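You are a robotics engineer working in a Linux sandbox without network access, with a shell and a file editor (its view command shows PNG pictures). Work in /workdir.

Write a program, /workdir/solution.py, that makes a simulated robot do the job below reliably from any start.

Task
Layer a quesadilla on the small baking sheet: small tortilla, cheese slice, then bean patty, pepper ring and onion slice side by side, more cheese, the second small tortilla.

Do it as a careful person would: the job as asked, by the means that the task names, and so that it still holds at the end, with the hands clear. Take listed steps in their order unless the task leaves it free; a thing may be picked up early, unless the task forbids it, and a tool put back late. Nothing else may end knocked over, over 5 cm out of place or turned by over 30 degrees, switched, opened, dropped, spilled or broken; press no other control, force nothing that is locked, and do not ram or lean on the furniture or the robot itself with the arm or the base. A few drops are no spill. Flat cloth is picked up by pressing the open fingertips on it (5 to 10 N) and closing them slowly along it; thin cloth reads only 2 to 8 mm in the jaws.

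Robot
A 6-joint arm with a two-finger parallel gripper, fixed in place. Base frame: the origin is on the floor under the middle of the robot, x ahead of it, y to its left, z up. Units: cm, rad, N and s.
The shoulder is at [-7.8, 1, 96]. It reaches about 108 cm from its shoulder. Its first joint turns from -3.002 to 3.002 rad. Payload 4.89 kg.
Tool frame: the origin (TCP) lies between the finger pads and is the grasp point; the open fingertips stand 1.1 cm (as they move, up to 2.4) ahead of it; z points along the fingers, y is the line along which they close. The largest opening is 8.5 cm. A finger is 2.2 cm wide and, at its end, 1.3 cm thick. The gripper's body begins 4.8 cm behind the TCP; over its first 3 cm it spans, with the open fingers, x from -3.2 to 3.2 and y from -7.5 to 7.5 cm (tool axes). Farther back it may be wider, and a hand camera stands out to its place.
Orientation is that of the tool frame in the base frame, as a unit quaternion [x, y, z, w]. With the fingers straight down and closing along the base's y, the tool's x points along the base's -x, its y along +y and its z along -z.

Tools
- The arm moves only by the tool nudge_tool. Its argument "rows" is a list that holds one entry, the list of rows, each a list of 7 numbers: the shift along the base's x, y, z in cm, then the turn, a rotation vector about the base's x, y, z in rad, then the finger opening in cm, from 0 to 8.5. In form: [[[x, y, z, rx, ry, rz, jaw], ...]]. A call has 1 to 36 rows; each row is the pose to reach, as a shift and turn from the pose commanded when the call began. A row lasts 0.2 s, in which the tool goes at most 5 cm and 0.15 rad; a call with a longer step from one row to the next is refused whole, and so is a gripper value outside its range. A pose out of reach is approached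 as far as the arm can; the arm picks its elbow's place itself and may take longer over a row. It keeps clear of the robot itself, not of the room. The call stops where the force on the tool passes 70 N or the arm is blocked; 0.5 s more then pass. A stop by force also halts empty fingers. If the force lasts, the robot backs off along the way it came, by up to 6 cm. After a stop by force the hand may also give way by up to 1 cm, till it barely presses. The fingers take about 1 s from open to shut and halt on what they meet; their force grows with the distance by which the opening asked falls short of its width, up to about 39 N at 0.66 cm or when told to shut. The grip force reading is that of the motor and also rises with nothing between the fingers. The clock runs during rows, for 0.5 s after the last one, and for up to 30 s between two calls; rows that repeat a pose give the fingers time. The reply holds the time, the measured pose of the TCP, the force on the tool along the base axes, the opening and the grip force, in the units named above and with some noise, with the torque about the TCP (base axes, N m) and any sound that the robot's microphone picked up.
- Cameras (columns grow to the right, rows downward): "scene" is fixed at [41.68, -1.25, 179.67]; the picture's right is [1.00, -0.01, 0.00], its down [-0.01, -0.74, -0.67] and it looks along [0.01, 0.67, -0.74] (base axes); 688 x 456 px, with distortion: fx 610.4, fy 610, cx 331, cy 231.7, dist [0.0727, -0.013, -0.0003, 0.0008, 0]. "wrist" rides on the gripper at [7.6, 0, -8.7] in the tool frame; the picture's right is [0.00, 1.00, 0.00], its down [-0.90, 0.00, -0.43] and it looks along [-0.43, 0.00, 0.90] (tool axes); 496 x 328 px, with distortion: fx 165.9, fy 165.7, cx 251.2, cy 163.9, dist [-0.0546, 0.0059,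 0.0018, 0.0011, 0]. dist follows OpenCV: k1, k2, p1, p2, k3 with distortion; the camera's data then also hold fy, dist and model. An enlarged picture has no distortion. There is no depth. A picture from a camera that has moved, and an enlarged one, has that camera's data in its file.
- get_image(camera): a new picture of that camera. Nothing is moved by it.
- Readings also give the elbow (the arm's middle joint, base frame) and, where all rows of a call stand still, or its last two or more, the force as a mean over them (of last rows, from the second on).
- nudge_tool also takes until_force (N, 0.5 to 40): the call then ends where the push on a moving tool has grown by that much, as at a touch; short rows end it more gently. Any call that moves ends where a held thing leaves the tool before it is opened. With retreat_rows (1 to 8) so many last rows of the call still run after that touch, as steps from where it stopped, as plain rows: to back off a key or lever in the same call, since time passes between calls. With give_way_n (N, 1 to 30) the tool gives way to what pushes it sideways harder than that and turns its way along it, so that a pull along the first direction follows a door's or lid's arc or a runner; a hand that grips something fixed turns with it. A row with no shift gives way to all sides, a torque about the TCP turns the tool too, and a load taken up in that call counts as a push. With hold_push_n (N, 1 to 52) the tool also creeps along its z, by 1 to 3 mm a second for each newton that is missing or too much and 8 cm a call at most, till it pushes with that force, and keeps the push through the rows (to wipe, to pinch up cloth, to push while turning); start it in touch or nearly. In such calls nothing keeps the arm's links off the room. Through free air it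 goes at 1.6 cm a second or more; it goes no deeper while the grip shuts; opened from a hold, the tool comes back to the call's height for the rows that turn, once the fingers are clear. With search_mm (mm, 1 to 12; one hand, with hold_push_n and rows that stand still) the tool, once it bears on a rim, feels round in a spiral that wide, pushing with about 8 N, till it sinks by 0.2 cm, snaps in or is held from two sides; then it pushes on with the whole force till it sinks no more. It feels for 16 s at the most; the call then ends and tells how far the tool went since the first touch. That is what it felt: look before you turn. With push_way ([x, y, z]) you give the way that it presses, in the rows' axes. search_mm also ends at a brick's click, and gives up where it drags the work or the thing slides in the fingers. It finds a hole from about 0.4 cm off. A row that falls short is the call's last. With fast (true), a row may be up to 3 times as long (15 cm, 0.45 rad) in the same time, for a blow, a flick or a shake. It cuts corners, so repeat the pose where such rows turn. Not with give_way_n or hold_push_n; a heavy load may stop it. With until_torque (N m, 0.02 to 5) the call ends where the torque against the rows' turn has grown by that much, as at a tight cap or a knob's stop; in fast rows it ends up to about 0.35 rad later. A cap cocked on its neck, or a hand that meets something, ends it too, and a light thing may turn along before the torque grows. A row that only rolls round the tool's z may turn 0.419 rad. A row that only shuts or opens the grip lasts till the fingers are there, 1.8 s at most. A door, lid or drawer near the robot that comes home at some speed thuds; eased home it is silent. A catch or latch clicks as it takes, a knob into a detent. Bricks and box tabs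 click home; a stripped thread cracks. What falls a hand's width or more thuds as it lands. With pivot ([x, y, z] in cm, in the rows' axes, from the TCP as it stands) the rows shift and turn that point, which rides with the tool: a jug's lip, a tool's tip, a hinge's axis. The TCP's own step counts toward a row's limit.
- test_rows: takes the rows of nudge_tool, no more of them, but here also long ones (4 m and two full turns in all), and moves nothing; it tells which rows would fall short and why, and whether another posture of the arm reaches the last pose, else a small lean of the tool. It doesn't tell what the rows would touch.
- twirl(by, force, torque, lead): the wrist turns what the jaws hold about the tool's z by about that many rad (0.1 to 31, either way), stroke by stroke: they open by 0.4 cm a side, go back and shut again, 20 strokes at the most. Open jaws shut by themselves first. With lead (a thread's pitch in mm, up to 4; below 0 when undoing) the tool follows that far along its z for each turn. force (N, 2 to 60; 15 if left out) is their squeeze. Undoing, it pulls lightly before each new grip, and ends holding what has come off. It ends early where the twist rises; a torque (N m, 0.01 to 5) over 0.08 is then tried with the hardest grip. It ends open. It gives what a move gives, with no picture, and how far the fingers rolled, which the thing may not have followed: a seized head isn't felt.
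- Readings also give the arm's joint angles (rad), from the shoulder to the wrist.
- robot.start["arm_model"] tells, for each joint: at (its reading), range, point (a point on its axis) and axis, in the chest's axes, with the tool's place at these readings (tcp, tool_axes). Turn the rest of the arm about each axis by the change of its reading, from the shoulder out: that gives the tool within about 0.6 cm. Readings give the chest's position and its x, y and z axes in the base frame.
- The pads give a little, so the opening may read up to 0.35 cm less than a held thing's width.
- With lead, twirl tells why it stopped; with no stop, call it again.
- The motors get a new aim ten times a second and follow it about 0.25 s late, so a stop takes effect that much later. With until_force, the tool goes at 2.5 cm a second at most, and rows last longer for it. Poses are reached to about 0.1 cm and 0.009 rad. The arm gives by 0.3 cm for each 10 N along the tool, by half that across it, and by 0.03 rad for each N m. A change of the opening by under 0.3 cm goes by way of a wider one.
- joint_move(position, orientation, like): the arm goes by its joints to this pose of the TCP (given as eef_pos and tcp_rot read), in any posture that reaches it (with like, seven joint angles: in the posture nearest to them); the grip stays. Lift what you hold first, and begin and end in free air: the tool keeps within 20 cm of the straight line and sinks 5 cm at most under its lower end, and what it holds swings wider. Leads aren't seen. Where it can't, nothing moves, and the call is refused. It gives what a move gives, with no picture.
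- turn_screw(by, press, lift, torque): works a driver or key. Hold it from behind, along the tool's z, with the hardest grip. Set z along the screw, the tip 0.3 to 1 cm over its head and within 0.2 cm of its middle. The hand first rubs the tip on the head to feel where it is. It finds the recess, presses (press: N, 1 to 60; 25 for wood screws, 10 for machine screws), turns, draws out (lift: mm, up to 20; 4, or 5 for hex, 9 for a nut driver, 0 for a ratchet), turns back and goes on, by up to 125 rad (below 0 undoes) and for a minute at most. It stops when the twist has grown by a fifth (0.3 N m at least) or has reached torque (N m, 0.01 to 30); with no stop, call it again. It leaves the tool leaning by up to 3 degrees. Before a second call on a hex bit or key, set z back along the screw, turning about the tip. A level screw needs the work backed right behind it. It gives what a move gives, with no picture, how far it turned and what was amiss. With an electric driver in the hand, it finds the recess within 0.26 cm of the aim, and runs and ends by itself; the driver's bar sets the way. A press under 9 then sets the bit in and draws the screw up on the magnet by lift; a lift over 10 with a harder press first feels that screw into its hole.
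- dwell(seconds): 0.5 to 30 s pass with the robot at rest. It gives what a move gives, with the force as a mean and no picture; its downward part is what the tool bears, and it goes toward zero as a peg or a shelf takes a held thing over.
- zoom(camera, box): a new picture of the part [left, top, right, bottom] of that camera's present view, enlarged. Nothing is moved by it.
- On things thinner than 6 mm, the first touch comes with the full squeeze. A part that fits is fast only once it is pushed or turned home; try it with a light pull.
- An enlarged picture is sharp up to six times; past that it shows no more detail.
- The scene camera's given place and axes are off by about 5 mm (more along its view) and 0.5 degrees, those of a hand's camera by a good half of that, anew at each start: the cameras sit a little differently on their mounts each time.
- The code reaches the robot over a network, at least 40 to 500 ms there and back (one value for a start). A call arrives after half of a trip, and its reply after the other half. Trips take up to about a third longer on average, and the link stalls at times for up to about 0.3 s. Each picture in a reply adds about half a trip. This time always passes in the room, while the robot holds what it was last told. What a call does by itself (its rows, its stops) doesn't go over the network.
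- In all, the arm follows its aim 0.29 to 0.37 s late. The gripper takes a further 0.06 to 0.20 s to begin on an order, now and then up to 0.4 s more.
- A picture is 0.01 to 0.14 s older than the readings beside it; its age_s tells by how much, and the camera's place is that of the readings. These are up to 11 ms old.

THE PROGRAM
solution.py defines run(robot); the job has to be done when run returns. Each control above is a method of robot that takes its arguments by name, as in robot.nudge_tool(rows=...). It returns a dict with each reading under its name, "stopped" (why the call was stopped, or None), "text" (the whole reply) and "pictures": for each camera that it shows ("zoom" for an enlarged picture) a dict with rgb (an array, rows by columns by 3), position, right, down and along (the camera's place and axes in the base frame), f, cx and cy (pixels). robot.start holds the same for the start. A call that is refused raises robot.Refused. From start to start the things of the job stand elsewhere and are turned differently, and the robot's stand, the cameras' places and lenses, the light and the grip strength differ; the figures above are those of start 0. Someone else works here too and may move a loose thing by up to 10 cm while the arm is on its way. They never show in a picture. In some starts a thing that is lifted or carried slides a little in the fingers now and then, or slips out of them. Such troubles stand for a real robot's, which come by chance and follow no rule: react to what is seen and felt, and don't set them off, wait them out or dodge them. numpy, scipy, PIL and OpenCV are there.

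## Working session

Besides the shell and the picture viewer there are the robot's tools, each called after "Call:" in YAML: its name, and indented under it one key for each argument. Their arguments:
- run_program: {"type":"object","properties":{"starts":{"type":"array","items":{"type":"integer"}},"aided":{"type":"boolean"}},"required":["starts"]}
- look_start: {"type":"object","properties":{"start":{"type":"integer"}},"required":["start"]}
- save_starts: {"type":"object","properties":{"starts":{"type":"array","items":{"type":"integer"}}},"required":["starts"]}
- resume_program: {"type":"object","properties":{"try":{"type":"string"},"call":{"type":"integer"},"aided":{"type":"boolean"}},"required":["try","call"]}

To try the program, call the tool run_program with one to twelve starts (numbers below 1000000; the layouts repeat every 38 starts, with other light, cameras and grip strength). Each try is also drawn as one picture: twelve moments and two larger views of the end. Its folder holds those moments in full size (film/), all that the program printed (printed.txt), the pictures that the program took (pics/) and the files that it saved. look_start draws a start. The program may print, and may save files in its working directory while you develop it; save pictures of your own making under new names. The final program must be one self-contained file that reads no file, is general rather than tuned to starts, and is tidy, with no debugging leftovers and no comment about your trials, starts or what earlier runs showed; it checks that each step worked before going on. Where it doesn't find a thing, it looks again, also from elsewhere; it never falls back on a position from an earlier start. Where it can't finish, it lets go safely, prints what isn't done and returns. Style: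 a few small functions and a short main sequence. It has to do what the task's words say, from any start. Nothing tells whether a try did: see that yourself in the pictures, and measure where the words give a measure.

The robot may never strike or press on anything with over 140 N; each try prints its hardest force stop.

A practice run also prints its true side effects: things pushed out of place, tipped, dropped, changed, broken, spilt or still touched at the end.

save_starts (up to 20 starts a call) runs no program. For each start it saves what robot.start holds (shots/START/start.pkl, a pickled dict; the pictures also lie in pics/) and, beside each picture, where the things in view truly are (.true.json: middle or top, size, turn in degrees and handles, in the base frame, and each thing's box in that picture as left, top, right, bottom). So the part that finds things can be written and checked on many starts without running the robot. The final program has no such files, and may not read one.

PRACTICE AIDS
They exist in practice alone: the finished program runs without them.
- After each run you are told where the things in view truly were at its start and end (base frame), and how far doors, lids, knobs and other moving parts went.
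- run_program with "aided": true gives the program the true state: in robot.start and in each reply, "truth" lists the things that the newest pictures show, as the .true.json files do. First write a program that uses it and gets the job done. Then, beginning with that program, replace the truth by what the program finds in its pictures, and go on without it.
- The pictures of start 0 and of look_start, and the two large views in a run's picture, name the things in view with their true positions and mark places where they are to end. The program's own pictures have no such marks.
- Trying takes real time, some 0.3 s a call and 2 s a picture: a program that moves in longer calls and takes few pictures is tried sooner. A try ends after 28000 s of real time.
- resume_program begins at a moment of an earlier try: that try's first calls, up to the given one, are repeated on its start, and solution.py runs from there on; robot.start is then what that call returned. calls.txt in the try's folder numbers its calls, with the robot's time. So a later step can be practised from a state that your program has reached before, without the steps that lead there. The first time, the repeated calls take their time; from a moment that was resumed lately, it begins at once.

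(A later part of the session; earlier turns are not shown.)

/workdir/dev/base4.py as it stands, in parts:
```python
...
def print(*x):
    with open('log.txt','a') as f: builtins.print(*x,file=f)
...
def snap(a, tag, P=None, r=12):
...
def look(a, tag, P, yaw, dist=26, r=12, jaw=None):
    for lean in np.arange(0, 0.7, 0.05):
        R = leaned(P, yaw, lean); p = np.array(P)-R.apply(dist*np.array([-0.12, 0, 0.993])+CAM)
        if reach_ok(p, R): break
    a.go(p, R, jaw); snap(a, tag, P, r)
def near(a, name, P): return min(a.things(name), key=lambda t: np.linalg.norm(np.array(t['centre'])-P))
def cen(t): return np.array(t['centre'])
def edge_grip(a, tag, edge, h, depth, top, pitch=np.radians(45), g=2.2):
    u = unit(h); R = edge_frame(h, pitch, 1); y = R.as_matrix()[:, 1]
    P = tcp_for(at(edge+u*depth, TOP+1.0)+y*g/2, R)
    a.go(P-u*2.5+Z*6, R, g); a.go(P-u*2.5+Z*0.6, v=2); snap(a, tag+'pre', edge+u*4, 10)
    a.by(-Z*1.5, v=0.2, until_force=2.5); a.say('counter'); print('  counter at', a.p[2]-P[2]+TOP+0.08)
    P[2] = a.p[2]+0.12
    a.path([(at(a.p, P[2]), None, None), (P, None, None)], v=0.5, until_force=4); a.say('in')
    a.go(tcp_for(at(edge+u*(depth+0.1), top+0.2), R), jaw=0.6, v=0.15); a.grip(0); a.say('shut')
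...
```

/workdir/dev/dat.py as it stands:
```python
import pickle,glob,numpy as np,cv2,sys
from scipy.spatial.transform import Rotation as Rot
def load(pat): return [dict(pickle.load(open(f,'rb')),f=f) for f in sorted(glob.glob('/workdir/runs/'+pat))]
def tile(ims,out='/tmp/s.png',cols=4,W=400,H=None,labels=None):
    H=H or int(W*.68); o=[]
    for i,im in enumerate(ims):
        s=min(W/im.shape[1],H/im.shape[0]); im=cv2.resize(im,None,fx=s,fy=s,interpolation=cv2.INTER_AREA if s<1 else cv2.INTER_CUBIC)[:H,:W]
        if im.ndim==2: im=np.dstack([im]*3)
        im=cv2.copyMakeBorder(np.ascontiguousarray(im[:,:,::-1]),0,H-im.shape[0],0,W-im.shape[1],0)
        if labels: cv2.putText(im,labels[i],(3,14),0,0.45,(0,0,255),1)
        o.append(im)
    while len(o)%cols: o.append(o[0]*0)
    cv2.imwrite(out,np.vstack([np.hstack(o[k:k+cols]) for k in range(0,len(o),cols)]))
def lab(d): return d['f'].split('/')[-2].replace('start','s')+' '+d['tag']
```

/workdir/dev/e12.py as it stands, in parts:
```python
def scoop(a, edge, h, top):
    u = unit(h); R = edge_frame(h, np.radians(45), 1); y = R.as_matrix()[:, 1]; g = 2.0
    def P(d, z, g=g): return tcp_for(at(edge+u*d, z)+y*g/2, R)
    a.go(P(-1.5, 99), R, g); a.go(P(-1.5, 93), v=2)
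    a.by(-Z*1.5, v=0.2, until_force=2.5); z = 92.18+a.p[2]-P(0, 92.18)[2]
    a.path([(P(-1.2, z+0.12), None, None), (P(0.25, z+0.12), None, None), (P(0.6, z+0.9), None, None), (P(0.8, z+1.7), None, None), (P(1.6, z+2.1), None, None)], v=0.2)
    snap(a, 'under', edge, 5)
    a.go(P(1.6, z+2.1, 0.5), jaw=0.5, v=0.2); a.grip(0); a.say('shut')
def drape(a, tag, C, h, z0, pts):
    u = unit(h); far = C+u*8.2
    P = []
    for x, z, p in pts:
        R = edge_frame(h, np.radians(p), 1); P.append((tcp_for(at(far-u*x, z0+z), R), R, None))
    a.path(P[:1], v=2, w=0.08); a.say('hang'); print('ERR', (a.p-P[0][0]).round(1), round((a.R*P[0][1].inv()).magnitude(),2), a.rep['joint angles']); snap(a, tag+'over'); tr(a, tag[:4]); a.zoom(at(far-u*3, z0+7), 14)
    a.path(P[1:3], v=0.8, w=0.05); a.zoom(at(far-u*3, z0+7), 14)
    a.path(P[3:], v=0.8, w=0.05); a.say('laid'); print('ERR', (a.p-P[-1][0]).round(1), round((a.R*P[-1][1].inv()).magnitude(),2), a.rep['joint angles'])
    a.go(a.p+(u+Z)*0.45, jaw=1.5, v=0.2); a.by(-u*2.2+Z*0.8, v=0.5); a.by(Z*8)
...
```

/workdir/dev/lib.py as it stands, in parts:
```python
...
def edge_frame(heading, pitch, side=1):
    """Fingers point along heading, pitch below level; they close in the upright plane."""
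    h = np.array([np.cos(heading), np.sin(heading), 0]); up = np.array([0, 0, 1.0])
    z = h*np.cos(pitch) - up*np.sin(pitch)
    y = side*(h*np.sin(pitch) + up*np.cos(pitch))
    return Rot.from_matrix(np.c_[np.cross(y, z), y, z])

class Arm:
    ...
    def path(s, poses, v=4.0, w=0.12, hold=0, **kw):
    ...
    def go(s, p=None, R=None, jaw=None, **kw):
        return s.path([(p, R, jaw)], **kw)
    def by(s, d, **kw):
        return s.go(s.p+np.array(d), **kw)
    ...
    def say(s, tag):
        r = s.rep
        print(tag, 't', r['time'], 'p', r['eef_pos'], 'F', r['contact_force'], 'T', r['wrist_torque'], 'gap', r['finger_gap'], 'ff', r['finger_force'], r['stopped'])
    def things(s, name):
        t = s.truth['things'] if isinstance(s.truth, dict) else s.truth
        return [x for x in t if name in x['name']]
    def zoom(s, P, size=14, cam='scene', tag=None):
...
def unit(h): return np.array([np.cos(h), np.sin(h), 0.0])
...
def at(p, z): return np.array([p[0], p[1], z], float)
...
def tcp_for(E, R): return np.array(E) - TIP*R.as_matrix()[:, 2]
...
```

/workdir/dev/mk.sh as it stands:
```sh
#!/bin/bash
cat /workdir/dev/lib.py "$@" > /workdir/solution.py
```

View /tmp/s.png

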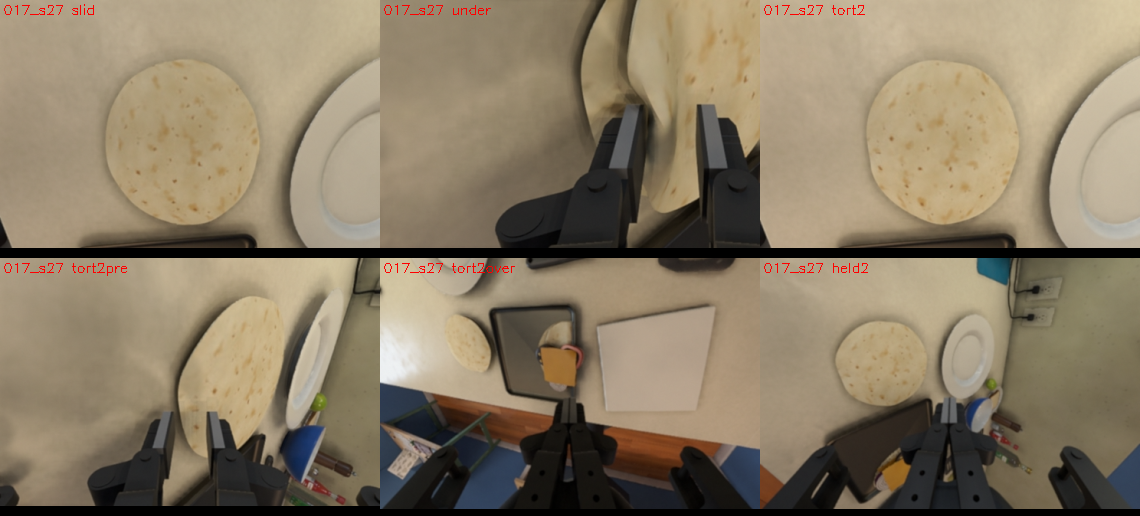

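```bash
cd /workdir/dev; grep -E "onionheld|pattyheld|ringheld" ../runs/017_start18/log.txt | cut -c1-100; python - <<'EOF'
s=open('e12.py').read()
s=s[:s.index('def run')]+'''def slide(a, c, H, off, d, F, v):
    u = unit(H); R = edge_frame(H, np.radians(85)); g = c+u*off
    a.go(tcp_for(at(g, 97), R), R, 0.4); a.go(tcp_for(at(g, 94.6), R))
    a.by([0, 0, -2.5], v=0.1, until_force=min(F, 1.5)); z = a.p[2]; f0 = a.rep['contact_force'][2]
    a.by(u*d, v=v, hold_push_n=F, push_way=[0, 0, -1]); z1 = a.p[2]; f1 = a.rep['contact_force'][2]
    a.by(Z*4); snap(a, 's'); return round(z, 2), round(z1, 2), f0, f1
def run(robot):
    a = Arm(robot); a.seen = {}
    S = cen(a.things('sheet')[0]); c = cen(a.things('tortilla')[-1]); c0 = cen(a.things('tortilla')[0])
    H = np.radians(a.things('sheet')[0]['yaw']+90); u = unit(H); side = H-np.pi/2; v = unit(H+np.pi/2)
    look(a, 'stack', c, side, 24, 12)
    for off, F, vv in [(-2, 1, 0.2), (-2, 2, 0.2), (-2, 4, 0.2), (-4.5, 2, 0.2), (3, 2, 0.2), (-2, 2, 0.6), (-2, 2, 0.07), (-4.5, 1, 0.6)]:
        for d in (-1.5, 1.5):
            T = [cen(t) for t in a.things('tort')]
            r = slide(a, c, H, off, d, F, vv); look(a, 'slid', c, side, 24, 12)
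            print('SL', off, F, vv, d, [round(float((cen(t)-p)@u), 2) for t, p in zip(a.things('tort'), T)], *r)
'''
open('e13.py','w').write(s)
EOF
./mk.sh base4.py e13.py
```

```text
  moved pattyheld black bean patty [77.9, 45.6, 93.5] [77.9, 45.6, 98.5] 0
  moved ringheld red pepper ring [71.8, 56.5, 93.5] [71.9, 56.6, 98.5] 0
  moved onionheld onion slice [69.9, 48.4, 93.5] [69.9, 48.6, 98.7] 0
```

Call:
run_program:
  starts: [27,6]
  aided: true

```text
start 27: the program ran to its end; ended at 208 s after 130 calls; force stops 0; side effects: none; picture: runs/018_start27/film.png
truly, at the start (base frame, cm): small tortilla middle [37.5, 85.4, 93.3]; small tortilla middle [38.0, 85.8, 93.5]; cheese slice middle [59.6, 45.4, 93.0]; cheese slice middle [67.5, 39.9, 93.0]; red pepper ring middle [66.2, 57.6, 93.5], turned -15.0 degrees; onion slice middle [68.2, 49.4, 93.5], turned -35.0 degrees; black bean patty middle [76.5, 50.4, 93.5], turned -35.0 degrees; small baking sheet middle [49.7, 67.8, 92.3], turned -46.0 degrees; chopping board middle [67.5, 48.4, 92.2], turned -35.0 degrees
truly, at the end (base frame, cm): small tortilla middle [37.6, 85.4, 93.3]; small tortilla middle [36.8, 84.7, 93.4]; cheese slice middle [59.6, 45.4, 93.0]; red pepper ring middle [66.2, 57.6, 93.5], turned -15.0 degrees; onion slice middle [68.2, 49.4, 93.5], turned -35.0 degrees; black bean patty middle [76.5, 50.4, 93.5], turned -35.0 degrees; small baking sheet middle [49.7, 67.8, 92.3], turned -46.0 degrees; serving plate middle [57.8, 100.3, 92.7], turned -45.0 degrees; cereal bowl middle [75.7, 86.3, 94.9], turned -45.0 degrees; turner middle [75.8, 68.7, 92.5], turned -45.0 degrees; chopping board middle [67.5, 48.4, 92.2], turned -35.0 degrees
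truly, parts that move: narrow cupboard drawer slides from 0 (shut) to 475 (open) mm: 0 at the start, 0 to 0 on the way, 0 at the end

start 6: the program ran to its end; ended at 167 s after 130 calls; force stops 0; side effects: none; picture: runs/018_start6/film.png
truly, at the start (base frame, cm): small tortilla middle [35.0, 72.8, 93.3]; small tortilla middle [35.3, 73.3, 93.5]; cheese slice middle [59.6, 41.9, 93.0]; cheese slice middle [66.5, 35.1, 93.0]; red pepper ring middle [68.3, 52.7, 93.5], turned -25.0 degrees; onion slice middle [68.8, 44.3, 93.5], turned -45.0 degrees; black bean patty middle [77.2, 43.9, 93.5], turned -45.0 degrees; small baking sheet middle [49.4, 56.1, 92.3], turned -45.0 degrees
truly, at the end (base frame, cm): small tortilla middle [35.0, 72.8, 93.3]; small tortilla middle [35.0, 73.0, 93.5]; cheese slice middle [59.6, 41.9, 93.0]; cheese slice middle [66.5, 35.1, 93.0]; red pepper ring middle [68.3, 52.7, 93.5], turned -25.0 degrees; onion slice middle [68.8, 44.3, 93.5], turned -45.0 degrees; black bean patty middle [77.2, 43.9, 93.5], turned -45.0 degrees; small baking sheet middle [49.4, 56.1, 92.3], turned -45.0 degrees; serving plate middle [61.4, 89.7, 92.7], turned -45.0 degrees; chopping board middle [68.0, 43.5, 92.2], turned -45.0 degrees; cereal bowl middle [79.2, 75.7, 94.9], turned -45.0 degrees; turner middle [79.3, 58.1, 92.5], turned -45.0 degrees
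truly, parts that move: narrow cupboard drawer slides from 0 (shut) to 475 (open) mm: 0 at the start, 0 to 0 on the way, 0 at the end
```

```bash
cd /workdir/dev; paste <(grep SL ../runs/018_start27/log.txt) <(grep SL ../runs/018_start6/log.txt | cut -d' ' -f6-)
```

```text
SL -2 1 0.2 -1.5 [0.0, -1.49] 96.15 96.17 -0.4 -0.3	[0.0, -1.41] 96.15 96.14 1.7 0.3
SL -2 1 0.2 1.5 [0.0, 1.06] 96.17 96.13 -0.1 1.7	[0.0, 1.06] 96.15 96.13 1.1 0.8
SL -2 2 0.2 -1.5 [0.0, -1.49] 96.15 96.14 -0.3 3.0	[0.0, -1.41] 96.12 96.1 1.1 2.5
SL -2 2 0.2 1.5 [0.0, 1.42] 96.15 96.1 0.8 1.5	[0.0, 1.48] 96.14 96.11 2.2 4.1
SL -2 4 0.2 -1.5 [0.0, -1.27] 96.15 96.09 1.0 3.9	[0.0, -0.92] 96.13 96.03 1.1 3.3
SL -2 4 0.2 1.5 [0.0, 1.34] 96.14 96.1 1.1 3.6	[0.0, 1.27] 96.14 96.08 1.3 3.5
SL -4.5 2 0.2 -1.5 [0.0, -1.41] 96.13 96.08 0.8 0.9	[0.0, -1.27] 96.14 96.08 0.7 2.5
SL -4.5 2 0.2 1.5 [0.0, 1.13] 96.18 96.09 0.7 2.7	[0.0, 1.34] 96.13 96.12 0.3 3.4
SL 3 2 0.2 -1.5 [0.0, 0.0] 98.52 97.87 -0.7 -0.3	[0.0, -1.41] 96.14 96.14 0.7 0.9
SL 3 2 0.2 1.5 [0.0, 0.0] 99.51 98.85 0.0 -0.4	[0.0, 1.34] 96.14 96.1 1.0 3.2
SL -2 2 0.6 -1.5 [0.0, -1.41] 96.15 96.1 1.0 2.3	[0.0, -1.41] 96.14 96.11 2.1 2.5
SL -2 2 0.6 1.5 [0.07, 0.71] 96.13 96.1 -0.4 2.6	[0.0, 1.27] 96.14 96.11 1.0 3.3
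SL -2 2 0.07 -1.5 [-0.07, -1.49] 96.15 96.11 0.8 1.5	[0.0, -1.41] 96.14 96.12 0.2 3.0
SL -2 2 0.07 1.5 [0.07, 1.34] 96.13 96.11 1.5 2.5	[0.0, 1.34] 96.14 96.13 0.9 1.8
SL -4.5 1 0.6 -1.5 [0.0, -0.64] 96.18 96.15 0.5 -0.4	[0.0, -0.85] 96.14 96.11 0.8 0.9
SL -4.5 1 0.6 1.5 [0.0, 0.57] 96.12 96.11 -0.4 1.7	[0.0, 0.57] 96.17 96.13 0.7 1.2
```

```bash
cd /workdir/dev; python - <<'EOF'
s=open('e13.py').read()
s=s[:s.index('def run')].replace('np.radians(85)','np.radians(70)')+'''def run(robot):
    a = Arm(robot); a.seen = {}
    S = cen(a.things('sheet')[0]); c = cen(a.things('tortilla')[-1]); c0 = cen(a.things('tortilla')[0])
    H = np.radians(a.things('sheet')[0]['yaw']+90); u = unit(H); side = H-np.pi/2; v = unit(H+np.pi/2)
    h = np.arctan2(S[1], S[0]-6)+np.radians(95); w = unit(h); n = unit(h+np.pi/2)
    look(a, 'stack', c, side, 24, 12)
    slide(a, c, H, -3, -(1.15+(c-c0)@u), 2, 0.2)
    look(a, 'slid', c, side, 24, 12, 8.5); T = a.things('tort')
    print('bottom', cen(T[0])-c0, 'top', cen(T[-1])-c); c = cen(T[-1])
    scoop(a, c-u*8.15, H, 93.3)
    a.path([(a.p+Z*4+u*1, None, None), (a.p+Z*18+u*5, None, None)], v=1.5); a.say('lift'); a.pitch = np.radians(45); snap(a, 'held')
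    drape(a, 'tort1', S, h, 91.9, [(1.2, 17, 105), (1.5, 13.8, 105), (4.8, 11.0, 95), (10, 6.5, 65), (14.5, 2.6, 45)])
    look(a, 'laid1', at(S, 92), side, 30, 15, 8.5); t = near(a, 'tortilla', S); T = cen(t); S2 = cen(a.things('sheet')[0])
    print('OFF', round((T-S)@w, 1), round((T-S)@n, 1), 'top', t['top_z'], 'sheet', S2-S)
    look(a, 'tort2', c0, side, 24, 12); c = cen(near(a, 'tortilla', c0))
    edge_grip(a, 'tort2', c-u*8.2, H, 1.5, 93.3)
    a.path([(a.p+Z*4+u*1, None, None), (a.p+Z*18+u*6, None, None)], v=1.5); a.say('lift'); snap(a, 'held2')
    drape(a, 'tort2', T, h, 92.1, [(1.2, 17, 105), (1.5, 13.8, 105), (4.8, 11.0, 95), (10, 6.5, 65), (14.5, 2.6, 45)])
    look(a, 'end', at(T, 93), side, 30, 15, 8.5)
    t = max([t for t in a.things('tort') if np.linalg.norm(cen(t)-T)<8], key=lambda t:t['centre'][2]); d = cen(t)-T
    print('OFF top', round(d@w, 1), round(d@n, 1), t['top_z'], 'sheet', cen(a.things('sheet')[0])-S)
'''
open('e14.py','w').write(s)
EOF
./mk.sh base4.py e14.py
```

```text
(no output)
```

Call:
run_program:
  starts: [27,8,24,22]
  aided: true

```text
start 27: the program ran to its end; ended at 109 s after 52 calls; force stops 0; side effects: none; picture: runs/019_start27/film.png
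truly, at the start (base frame, cm): small tortilla middle [37.5, 85.4, 93.3]; small tortilla middle [38.0, 85.8, 93.5]; cheese slice middle [59.6, 45.4, 93.0]; cheese slice middle [67.5, 39.9, 93.0]; red pepper ring middle [66.2, 57.6, 93.5], turned -15.0 degrees; onion slice middle [68.2, 49.4, 93.5], turned -35.0 degrees; black bean patty middle [76.5, 50.4, 93.5], turned -35.0 degrees; small baking sheet middle [49.7, 67.8, 92.3], turned -46.0 degrees; chopping board middle [67.5, 48.4, 92.2], turned -35.0 degrees
truly, at the end (base frame, cm): small tortilla middle [50.5, 67.7, 92.2]; small tortilla middle [49.4, 68.4, 92.0]; cheese slice middle [59.6, 45.4, 93.0]; cheese slice middle [67.5, 39.9, 93.0]; red pepper ring middle [66.2, 57.6, 93.5], turned -15.0 degrees; onion slice middle [68.2, 49.4, 93.5], turned -35.0 degrees; black bean patty middle [76.5, 50.4, 93.5], turned -35.0 degrees; small baking sheet middle [49.7, 67.8, 92.3], turned -46.0 degrees; chopping board middle [67.5, 48.4, 92.2], turned -35.0 degrees; turner middle [75.8, 68.7, 92.5], turned -45.0 degrees; round board middle [37.8, 85.6, 92.4], turned -51.0 degrees; cereal bowl middle [75.7, 86.3, 94.9], turned -45.0 degrees; serving plate middle [57.8, 100.3, 92.7], turned -45.0 degrees
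truly, parts that move: narrow cupboard drawer slides from 0 (shut) to 475 (open) mm: 0 at the start, 0 to 0 on the way, 0 at the end

start 8: the program ran to its end; ended at 115 s after 52 calls; force stops 0; side effects: none; picture: runs/019_start8/film.png
truly, at the start (base frame, cm): small tortilla middle [32.8, 86.1, 93.3]; small tortilla middle [33.3, 86.5, 93.5]; cheese slice middle [58.5, 51.7, 93.0]; cheese slice middle [62.0, 42.8, 93.0]; red pepper ring middle [70.8, 58.1, 93.5], turned -49.0 degrees; onion slice middle [67.9, 50.2, 93.5], turned -69.0 degrees; black bean patty middle [75.4, 46.4, 93.5], turned -69.0 degrees; small baking sheet middle [48.6, 68.2, 92.3], turned -47.0 degrees; chopping board middle [66.8, 49.8, 92.2], turned -69.0 degrees
truly, at the end (base frame, cm): small tortilla middle [50.3, 66.0, 92.7]; small tortilla middle [50.1, 66.6, 92.3]; cheese slice middle [58.5, 51.7, 93.0]; cheese slice middle [62.0, 42.8, 93.0]; red pepper ring middle [70.8, 58.1, 93.5], turned -49.0 degrees; onion slice middle [67.9, 50.2, 93.5], turned -69.0 degrees; black bean patty middle [75.4, 46.4, 93.5], turned -69.0 degrees; small baking sheet middle [48.6, 68.2, 92.3], turned -47.0 degrees; chopping board middle [66.8, 49.8, 92.2], turned -69.0 degrees; turner middle [75.8, 68.7, 92.5], turned -45.0 degrees; round board middle [33.0, 86.3, 92.4], turned -54.0 degrees; cereal bowl middle [75.7, 86.3, 94.9], turned -45.0 degrees; serving plate middle [57.8, 100.3, 92.7], turned -45.0 degrees
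truly, parts that move: narrow cupboard drawer slides from 0 (shut) to 475 (open) mm: 0 at the start, 0 to 0 on the way, 0 at the end

start 24: the program ran to its end; ended at 99 s after 52 calls; force stops 0; side effects: none; picture: runs/019_start24/film.png
truly, at the start (base frame, cm): small tortilla middle [33.5, 65.6, 93.3]; small tortilla middle [33.9, 66.0, 93.5]; cheese slice middle [55.3, 26.2, 93.0]; cheese slice middle [61.0, 18.4, 93.0]; red pepper ring middle [65.6, 35.6, 93.5], turned -34.0 degrees; onion slice middle [64.8, 27.2, 93.5], turned -54.0 degrees; black bean patty middle [73.0, 25.4, 93.5], turned -54.0 degrees; small baking sheet middle [46.1, 44.9, 92.3], turned -48.0 degrees; round board middle [33.7, 65.8, 92.4], turned -48.0 degrees
truly, at the end (base frame, cm): small tortilla middle [47.9, 43.1, 92.7]; small tortilla middle [46.9, 44.1, 92.3]; cheese slice middle [55.3, 26.2, 93.0]; cheese slice middle [61.0, 18.4, 93.0]; red pepper ring middle [65.6, 35.6, 93.5], turned -34.0 degrees; onion slice middle [64.8, 27.2, 93.5], turned -54.0 degrees; black bean patty middle [73.0, 25.4, 93.5], turned -54.0 degrees; small baking sheet middle [46.1, 44.9, 92.3], turned -48.0 degrees; chopping board middle [63.8, 26.4, 92.2], turned -54.0 degrees; turner middle [75.8, 47.5, 92.5], turned -45.0 degrees; round board middle [33.7, 65.8, 92.4], turned -48.0 degrees; cereal bowl middle [75.6, 65.1, 94.9], turned -45.0 degrees; serving plate middle [57.8, 79.1, 92.7], turned -45.0 degrees
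truly, parts that move: narrow cupboard drawer slides from 0 (shut) to 475 (open) mm: 0 at the start, 0 to 0 on the way, 0 at the end

start 22: the program ran to its end; ended at 94 s after 52 calls; force stops 0; side effects: none; picture: runs/019_start22/film.png
truly, at the start (base frame, cm): small tortilla middle [27.8, 79.1, 93.3]; small tortilla middle [28.0, 79.6, 93.5]; cheese slice middle [59.9, 43.5, 93.0]; cheese slice middle [65.3, 35.6, 93.0]; red pepper ring middle [70.5, 52.5, 93.5], turned -36.0 degrees; onion slice middle [69.4, 44.1, 93.5], turned -56.0 degrees; black bean patty middle [77.6, 42.1, 93.5], turned -56.0 degrees; small baking sheet middle [46.6, 60.5, 92.3], turned -44.0 degrees
truly, at the end (base frame, cm): small tortilla middle [48.1, 59.5, 92.4]; small tortilla middle [46.9, 60.1, 92.1]; cheese slice middle [59.9, 43.5, 93.0]; cheese slice middle [65.3, 35.6, 93.0]; red pepper ring middle [70.5, 52.5, 93.5], turned -36.0 degrees; onion slice middle [69.4, 44.1, 93.5], turned -56.0 degrees; black bean patty middle [77.6, 42.1, 93.5], turned -56.0 degrees; small baking sheet middle [46.6, 60.5, 92.3], turned -44.0 degrees; chopping board middle [68.4, 43.5, 92.2], turned -56.0 degrees; turner middle [75.8, 61.7, 92.5], turned -45.0 degrees; cereal bowl middle [75.7, 79.2, 94.9], turned -45.0 degrees; serving plate middle [57.8, 93.2, 92.7], turned -45.0 degrees
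truly, parts that move: narrow cupboard drawer slides from 0 (shut) to 475 (open) mm: 0 at the start, 0 to 0 on the way, 0 at the end
```

```bash
cd /workdir/dev; for s in 27 8 24 22; do echo == $s; grep -E "OFF|ERR" ../runs/019_start$s/log.txt | cut -c1-55; done; python -c "
from dat import *
import glob,json
ims=[];L=[]
for s in (27,8,24,22):
  fs=[f for f in sorted(glob.glob(f'/workdir/runs/019_start{s}/pics/*zoom.json'))]
  fs=[f for f in fs if json.load(open(f))['position'][2]>150]
  for f in fs[:2]: ims.append(cv2.imread(f.replace('json','png'))[:,:,::-1]); L.append(str(s))
  for d in load(f'019_start{s}/d*laid1.pkl')+load(f'019_start{s}/d*end.pkl'): ims.append(d['pic']['rgb']); L.append(lab(d))
tile(ims,cols=4,W=300,labels=L)
"
```

```text
== 27
ERR [0.1 0.  0. ] 0.01 [1.002, 0.848, 0.0, 0.456, 1.321
ERR [0. 0. 0.] 0.01 [0.548, 1.073, 0.0, 0.457, 1.061, 0
OFF 0.5 -0.4 top 92.1 sheet [0. 0. 0.]
ERR [-0. -0. -0.] 0.01 [1.012, 0.86, 0.0, 0.433, 1.316,
ERR [ 0.  0. -0.] 0.01 [0.557, 1.08, 0.0, 0.438, 1.058,
OFF top -1.3 0.1 92.8 sheet [0. 0. 0.]
== 8
ERR [0.1 0.  0.1] 0.0 [1.018, 0.833, 0.0, 0.483, 1.337,
ERR [0.1 0.  0.1] 0.0 [0.562, 1.068, 0.0, 0.468, 1.061,
OFF -1.2 0.8 top 93.8 sheet [0. 0. 0.]
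ERR [-0.  -0.1  0.1] 0.0 [1.002, 0.784, 0.0, 0.569, 1.3
ERR [ 0. -0. -0.] 0.0 [0.545, 1.054, 0.0, 0.485, 1.056,
OFF top -1.3 0.3 93.8 sheet [0. 0. 0.]
== 24
ERR [ 0.1 -0.1  0. ] 0.01 [0.848, 0.237, 0.0, 1.408, 1.
ERR [-0.1 -0.   0.1] 0.0 [0.26, 0.511, 0.0, 1.435, 1.39
OFF -1.1 0.2 top 93.8 sheet [0. 0. 0.]
ERR [0.2 0.  0.1] 0.0 [0.827, 0.232, 0.0, 1.408, 1.67, 
ERR [ 0.1 -0.1 -0.1] 0.0 [0.244, 0.525, 0.0, 1.41, 1.37
OFF top -1.4 0.2 93.9 sheet [0. 0. 0.]
== 22
ERR [-0.1  0.1  0.1] 0.01 [0.986, 0.56, 0.0, 0.948, 1.5
ERR [-0.  -0.2  0.1] 0.01 [0.487, 0.805, 0.0, 0.948, 1.
OFF -0.5 0.2 top 93.4 sheet [0. 0. 0.]
ERR [-0.1 -0.2 -0. ] 0.01 [0.979, 0.55, 0.0, 0.962, 1.5
ERR [ 0. -0. -0.] 0.0 [0.48, 0.806, 0.0, 0.946, 1.246, 
OFF top -1.3 -0.1 93.9 sheet [0. 0. 0.]
```

View /tmp/s.png

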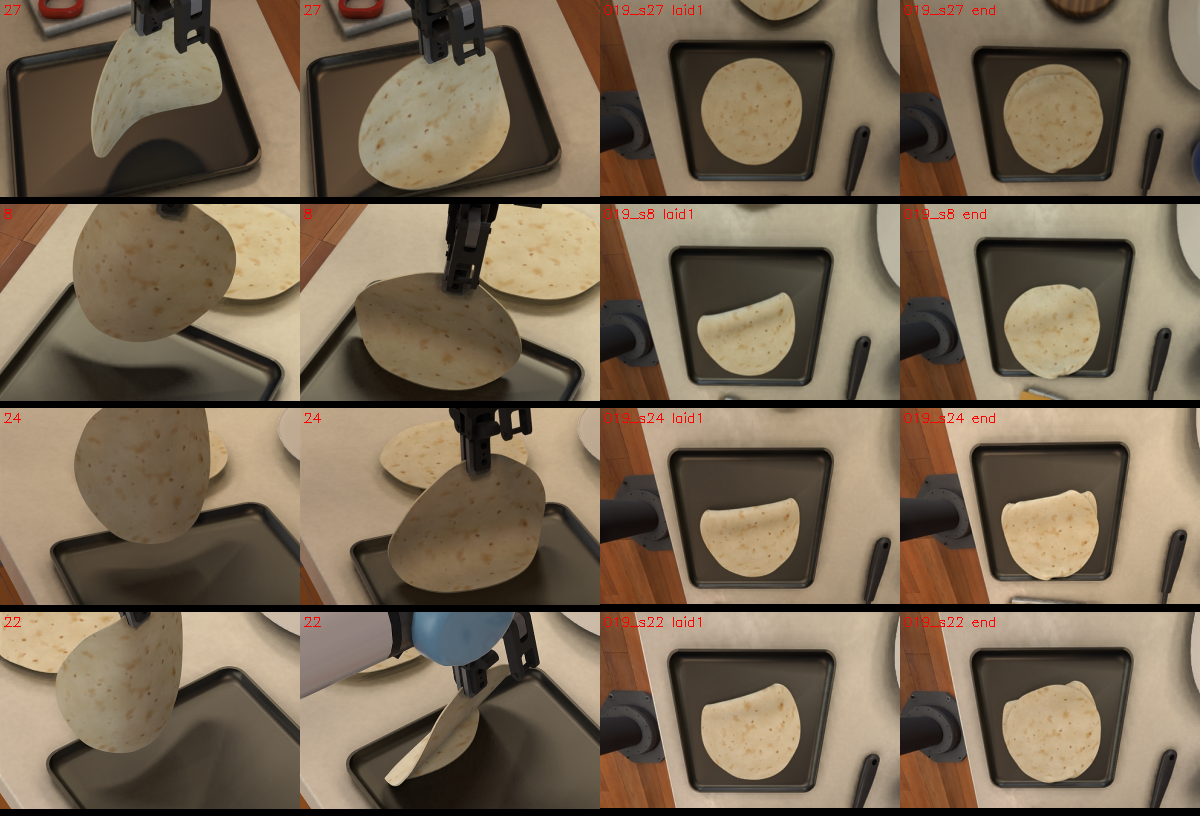

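```bash
cd /workdir/dev; python - <<'EOF'
s=open('e14.py').read()
s=s.replace("h = np.arctan2(S[1], S[0]-6)+np.radians(95)","h = H")
s=s.replace("[(1.2, 17, 105), (1.5, 13.8, 105), (4.8, 11.0, 95), (10, 6.5, 65), (14.5, 2.6, 45)]","[(-6.5, 17.5, 45), (-6, 15.5, 45), (-2, 14.7, 45), (2, 13.6, 45), (6, 11.6, 45), (9.5, 7.8, 45), (14.3, 2.5, 45)]")
s=s.replace("a.path(P[1:3], v=0.8, w=0.05)","a.path(P[1:4], v=0.8, w=0.05)").replace("a.path(P[3:], v=0.8, w=0.05)","a.path(P[4:], v=0.8, w=0.05)")
s=s.replace("drape(a, 'tort2', T, h, 92.1,","drape(a, 'tort2', T, h, 91.9,")
open('e15.py','w').write(s)
EOF
./mk.sh base4.py e15.py
cat > show.py <<'EOF'
import sys,glob,json,os
from dat import *
run=sys.argv[1]; ims=[];L=[]
for r in sorted(glob.glob(f'/workdir/runs/{run}_*')):
  s=r.split('start')[1]
  print(s,[l.strip()[:32] for l in open(r+'/log.txt') if 'OFF' in l],[l[:22] for l in open(r+'/log.txt') if 'ERR' in l and max(abs(float(x)) for x in l[5:l.index(']')].split())>0.4])
  fs=[f for f in sorted(glob.glob(r+'/pics/*zoom.json')) if json.load(open(f))['position'][2]>150]
  for f in fs[:4]: ims.append(cv2.imread(f.replace('json','png'))[:,:,::-1]); L.append(str(s))
  for d in load(f'{run}_start{s}/d*laid1.pkl')+load(f'{run}_start{s}/d*end.pkl'): ims.append(d['pic']['rgb']); L.append(lab(d))
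tile(ims,cols=6,W=230,labels=L)
EOF
```

```text
(no output)
```

Call:
run_program:
  starts: [27,8,24,22,9,16]
  aided: true

```text
start 27: the program ran to its end; ended at 98 s after 52 calls; force stops 0; side effects: none; picture: runs/020_start27/film.png
truly, at the start (base frame, cm): small tortilla middle [37.5, 85.4, 93.3]; small tortilla middle [38.0, 85.8, 93.5]; cheese slice middle [59.6, 45.4, 93.0]; cheese slice middle [67.5, 39.9, 93.0]; red pepper ring middle [66.2, 57.6, 93.5], turned -15.0 degrees; onion slice middle [68.2, 49.4, 93.5], turned -35.0 degrees; black bean patty middle [76.5, 50.4, 93.5], turned -35.0 degrees; small baking sheet middle [49.7, 67.8, 92.3], turned -46.0 degrees; chopping board middle [67.5, 48.4, 92.2], turned -35.0 degrees
truly, at the end (base frame, cm): small tortilla middle [49.1, 67.5, 92.2]; small tortilla middle [49.9, 68.1, 92.0]; cheese slice middle [59.6, 45.4, 93.0]; cheese slice middle [67.5, 39.9, 93.0]; red pepper ring middle [66.2, 57.6, 93.5], turned -15.0 degrees; onion slice middle [68.2, 49.4, 93.5], turned -35.0 degrees; black bean patty middle [76.5, 50.4, 93.5], turned -35.0 degrees; small baking sheet middle [49.7, 67.8, 92.3], turned -46.0 degrees; chopping board middle [67.5, 48.4, 92.2], turned -35.0 degrees; turner middle [75.8, 68.7, 92.5], turned -45.0 degrees; round board middle [37.8, 85.6, 92.4], turned -51.0 degrees; cereal bowl middle [75.7, 86.3, 94.9], turned -45.0 degrees; serving plate middle [57.8, 100.3, 92.7], turned -45.0 degrees
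truly, parts that move: narrow cupboard drawer slides from 0 (shut) to 475 (open) mm: 0 at the start, 0 to 0 on the way, 0 at the end

start 8: the program ran to its end; ended at 108 s after 52 calls; force stops 0; side effects: none; picture: runs/020_start8/film.png
truly, at the start (base frame, cm): small tortilla middle [32.8, 86.1, 93.3]; small tortilla middle [33.3, 86.5, 93.5]; cheese slice middle [58.5, 51.7, 93.0]; cheese slice middle [62.0, 42.8, 93.0]; red pepper ring middle [70.8, 58.1, 93.5], turned -49.0 degrees; onion slice middle [67.9, 50.2, 93.5], turned -69.0 degrees; black bean patty middle [75.4, 46.4, 93.5], turned -69.0 degrees; small baking sheet middle [48.6, 68.2, 92.3], turned -47.0 degrees; chopping board middle [66.8, 49.8, 92.2], turned -69.0 degrees
truly, at the end (base frame, cm): small tortilla middle [47.6, 67.7, 92.2]; small tortilla middle [48.2, 68.1, 92.0]; cheese slice middle [58.5, 51.7, 93.0]; cheese slice middle [62.0, 42.8, 93.0]; red pepper ring middle [70.8, 58.1, 93.5], turned -49.0 degrees; onion slice middle [67.9, 50.2, 93.5], turned -69.0 degrees; black bean patty middle [75.4, 46.4, 93.5], turned -69.0 degrees; small baking sheet middle [48.6, 68.2, 92.3], turned -47.0 degrees; chopping board middle [66.8, 49.8, 92.2], turned -69.0 degrees; turner middle [75.8, 68.7, 92.5], turned -45.0 degrees; round board middle [33.0, 86.3, 92.4], turned -54.0 degrees; cereal bowl middle [75.7, 86.3, 94.9], turned -45.0 degrees; serving plate middle [57.8, 100.3, 92.7], turned -45.0 degrees
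truly, parts that move: narrow cupboard drawer slides from 0 (shut) to 475 (open) mm: 0 at the start, 0 to 0 on the way, 0 at the end

start 24: the program ran to its end; ended at 93 s after 52 calls; force stops 0; side effects: none; picture: runs/020_start24/film.png
truly, at the start (base frame, cm): small tortilla middle [33.5, 65.6, 93.3]; small tortilla middle [33.9, 66.0, 93.5]; cheese slice middle [55.3, 26.2, 93.0]; cheese slice middle [61.0, 18.4, 93.0]; red pepper ring middle [65.6, 35.6, 93.5], turned -34.0 degrees; onion slice middle [64.8, 27.2, 93.5], turned -54.0 degrees; black bean patty middle [73.0, 25.4, 93.5], turned -54.0 degrees; small baking sheet middle [46.1, 44.9, 92.3], turned -48.0 degrees; round board middle [33.7, 65.8, 92.4], turned -48.0 degrees
truly, at the end (base frame, cm): small tortilla middle [45.1, 44.5, 92.2]; small tortilla middle [45.9, 44.8, 92.0]; cheese slice middle [55.3, 26.2, 93.0]; cheese slice middle [61.0, 18.4, 93.0]; red pepper ring middle [65.6, 35.6, 93.5], turned -34.0 degrees; onion slice middle [64.8, 27.2, 93.5], turned -54.0 degrees; black bean patty middle [73.0, 25.4, 93.5], turned -54.0 degrees; small baking sheet middle [46.1, 44.9, 92.3], turned -48.0 degrees; chopping board middle [63.8, 26.4, 92.2], turned -54.0 degrees; turner middle [75.8, 47.5, 92.5], turned -45.0 degrees; round board middle [33.7, 65.8, 92.4], turned -48.0 degrees; cereal bowl middle [75.6, 65.1, 94.9], turned -45.0 degrees; serving plate middle [57.8, 79.1, 92.7], turned -45.0 degrees
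truly, parts that move: narrow cupboard drawer slides from 0 (shut) to 475 (open) mm: 0 at the start, 0 to 0 on the way, 0 at the end

start 22: the program ran to its end; ended at 88 s after 52 calls; force stops 0; side effects: none; picture: runs/020_start22/film.png
truly, at the start (base frame, cm): small tortilla middle [27.8, 79.1, 93.3]; small tortilla middle [28.0, 79.6, 93.5]; cheese slice middle [59.9, 43.5, 93.0]; cheese slice middle [65.3, 35.6, 93.0]; red pepper ring middle [70.5, 52.5, 93.5], turned -36.0 degrees; onion slice middle [69.4, 44.1, 93.5], turned -56.0 degrees; black bean patty middle [77.6, 42.1, 93.5], turned -56.0 degrees; small baking sheet middle [46.6, 60.5, 92.3], turned -44.0 degrees
truly, at the end (base frame, cm): small tortilla middle [46.9, 60.2, 92.2]; small tortilla middle [46.8, 60.4, 92.0]; cheese slice middle [59.9, 43.5, 93.0]; cheese slice middle [65.3, 35.6, 93.0]; red pepper ring middle [70.5, 52.5, 93.5], turned -36.0 degrees; onion slice middle [69.4, 44.1, 93.5], turned -56.0 degrees; black bean patty middle [77.6, 42.1, 93.5], turned -56.0 degrees; small baking sheet middle [46.6, 60.5, 92.3], turned -44.0 degrees; chopping board middle [68.4, 43.5, 92.2], turned -56.0 degrees; turner middle [75.8, 61.7, 92.5], turned -45.0 degrees; cereal bowl middle [75.7, 79.2, 94.9], turned -45.0 degrees; serving plate middle [57.8, 93.2, 92.7], turned -45.0 degrees
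truly, parts that move: narrow cupboard drawer slides from 0 (shut) to 475 (open) mm: 0 at the start, 0 to 0 on the way, 0 at the end

start 9: the program ran to its end; ended at 85 s after 52 calls; force stops 0; side effects: none; picture: runs/020_start9/film.png
truly, at the start (base frame, cm): small tortilla middle [20.3, 70.3, 93.3]; small tortilla middle [20.9, 70.4, 93.5]; cheese slice middle [51.8, 35.4, 93.0]; cheese slice middle [57.8, 27.9, 93.0]; red pepper ring middle [61.7, 45.2, 93.5], turned -32.0 degrees; onion slice middle [61.2, 36.7, 93.5], turned -52.0 degrees; black bean patty middle [69.5, 35.3, 93.5], turned -52.0 degrees; small baking sheet middle [40.7, 51.8, 92.3], turned -47.0 degrees
truly, at the end (base frame, cm): small tortilla middle [40.3, 50.5, 92.2]; small tortilla middle [40.5, 51.1, 92.0]; cheese slice middle [51.8, 35.4, 93.0]; cheese slice middle [57.8, 27.9, 93.0]; red pepper ring middle [61.7, 45.2, 93.5], turned -32.0 degrees; onion slice middle [61.2, 36.7, 93.5], turned -52.0 degrees; black bean patty middle [69.5, 35.3, 93.5], turned -52.0 degrees; small baking sheet middle [40.7, 51.8, 92.3], turned -47.0 degrees; chopping board middle [60.3, 36.0, 92.2], turned -52.0 degrees; turner middle [68.7, 54.6, 92.5], turned -45.0 degrees; round board middle [20.6, 70.3, 92.4], turned -78.0 degrees; cereal bowl middle [68.6, 72.2, 94.9], turned -45.0 degrees; serving plate middle [50.7, 86.1, 92.7], turned -45.0 degrees
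truly, parts that move: narrow cupboard drawer slides from 0 (shut) to 475 (open) mm: 0 at the start, 0 to 0 on the way, 0 at the end

start 16: the program ran to its end; ended at 86 s after 52 calls; force stops 0; side effects: none; picture: runs/020_start16/film.png
truly, at the start (base frame, cm): small tortilla middle [32.4, 75.9, 93.3]; small tortilla middle [32.6, 76.4, 93.5]; cheese slice middle [58.1, 44.7, 93.0]; cheese slice middle [62.3, 36.1, 93.0]; red pepper ring middle [69.9, 52.0, 93.5], turned -44.0 degrees; onion slice middle [67.6, 43.9, 93.5], turned -64.0 degrees; black bean patty middle [75.4, 40.6, 93.5], turned -64.0 degrees; small baking sheet middle [49.2, 62.5, 92.3], turned -42.0 degrees; chopping board middle [66.5, 43.4, 92.2], turned -64.0 degrees
truly, at the end (base frame, cm): small tortilla middle [49.3, 61.2, 92.2]; small tortilla middle [49.4, 61.9, 92.0]; cheese slice middle [58.1, 44.7, 93.0]; cheese slice middle [62.3, 36.1, 93.0]; red pepper ring middle [69.9, 52.0, 93.5], turned -44.0 degrees; onion slice middle [67.6, 43.9, 93.5], turned -64.0 degrees; black bean patty middle [75.4, 40.6, 93.5], turned -64.0 degrees; small baking sheet middle [49.2, 62.5, 92.3], turned -42.0 degrees; chopping board middle [66.5, 43.4, 92.2], turned -64.0 degrees; turner middle [75.8, 61.7, 92.5], turned -45.0 degrees; round board middle [32.5, 76.2, 92.4], turned -23.0 degrees; cereal bowl middle [75.7, 79.2, 94.9], turned -45.0 degrees; serving plate middle [57.8, 93.2, 92.7], turned -45.0 degrees
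truly, parts that move: narrow cupboard drawer slides from 0 (shut) to 475 (open) mm: 0 at the start, 0 to 0 on the way, 0 at the end
```

```bash
cd /workdir/dev; python show.py 020
```

```text
16 ['OFF -0.3 -0.6 top 92.2 sheet [0.', 'OFF top -0.6 -0.4 93.0 sheet [0.'] []
22 ['OFF 0.1 -0.2 top 92.2 sheet [0. ', 'OFF top -0.1 -0.2 92.4 sheet [0.'] []
24 ['OFF -0.2 0.1 top 92.3 sheet [0. ', 'OFF top -0.8 0.3 92.8 sheet [0. '] []
27 ['OFF 0.4 0.1 top 92.4 sheet [0. 0', 'OFF top -1.0 0.1 92.8 sheet [0. '] []
8 ['OFF -0.4 0.2 top 92.3 sheet [0. ', 'OFF top -0.7 0.1 92.7 sheet [0. '] []
9 ['OFF -0.6 -0.4 top 92.2 sheet [0.', 'OFF top -0.6 -0.3 92.6 sheet [0.'] []
```

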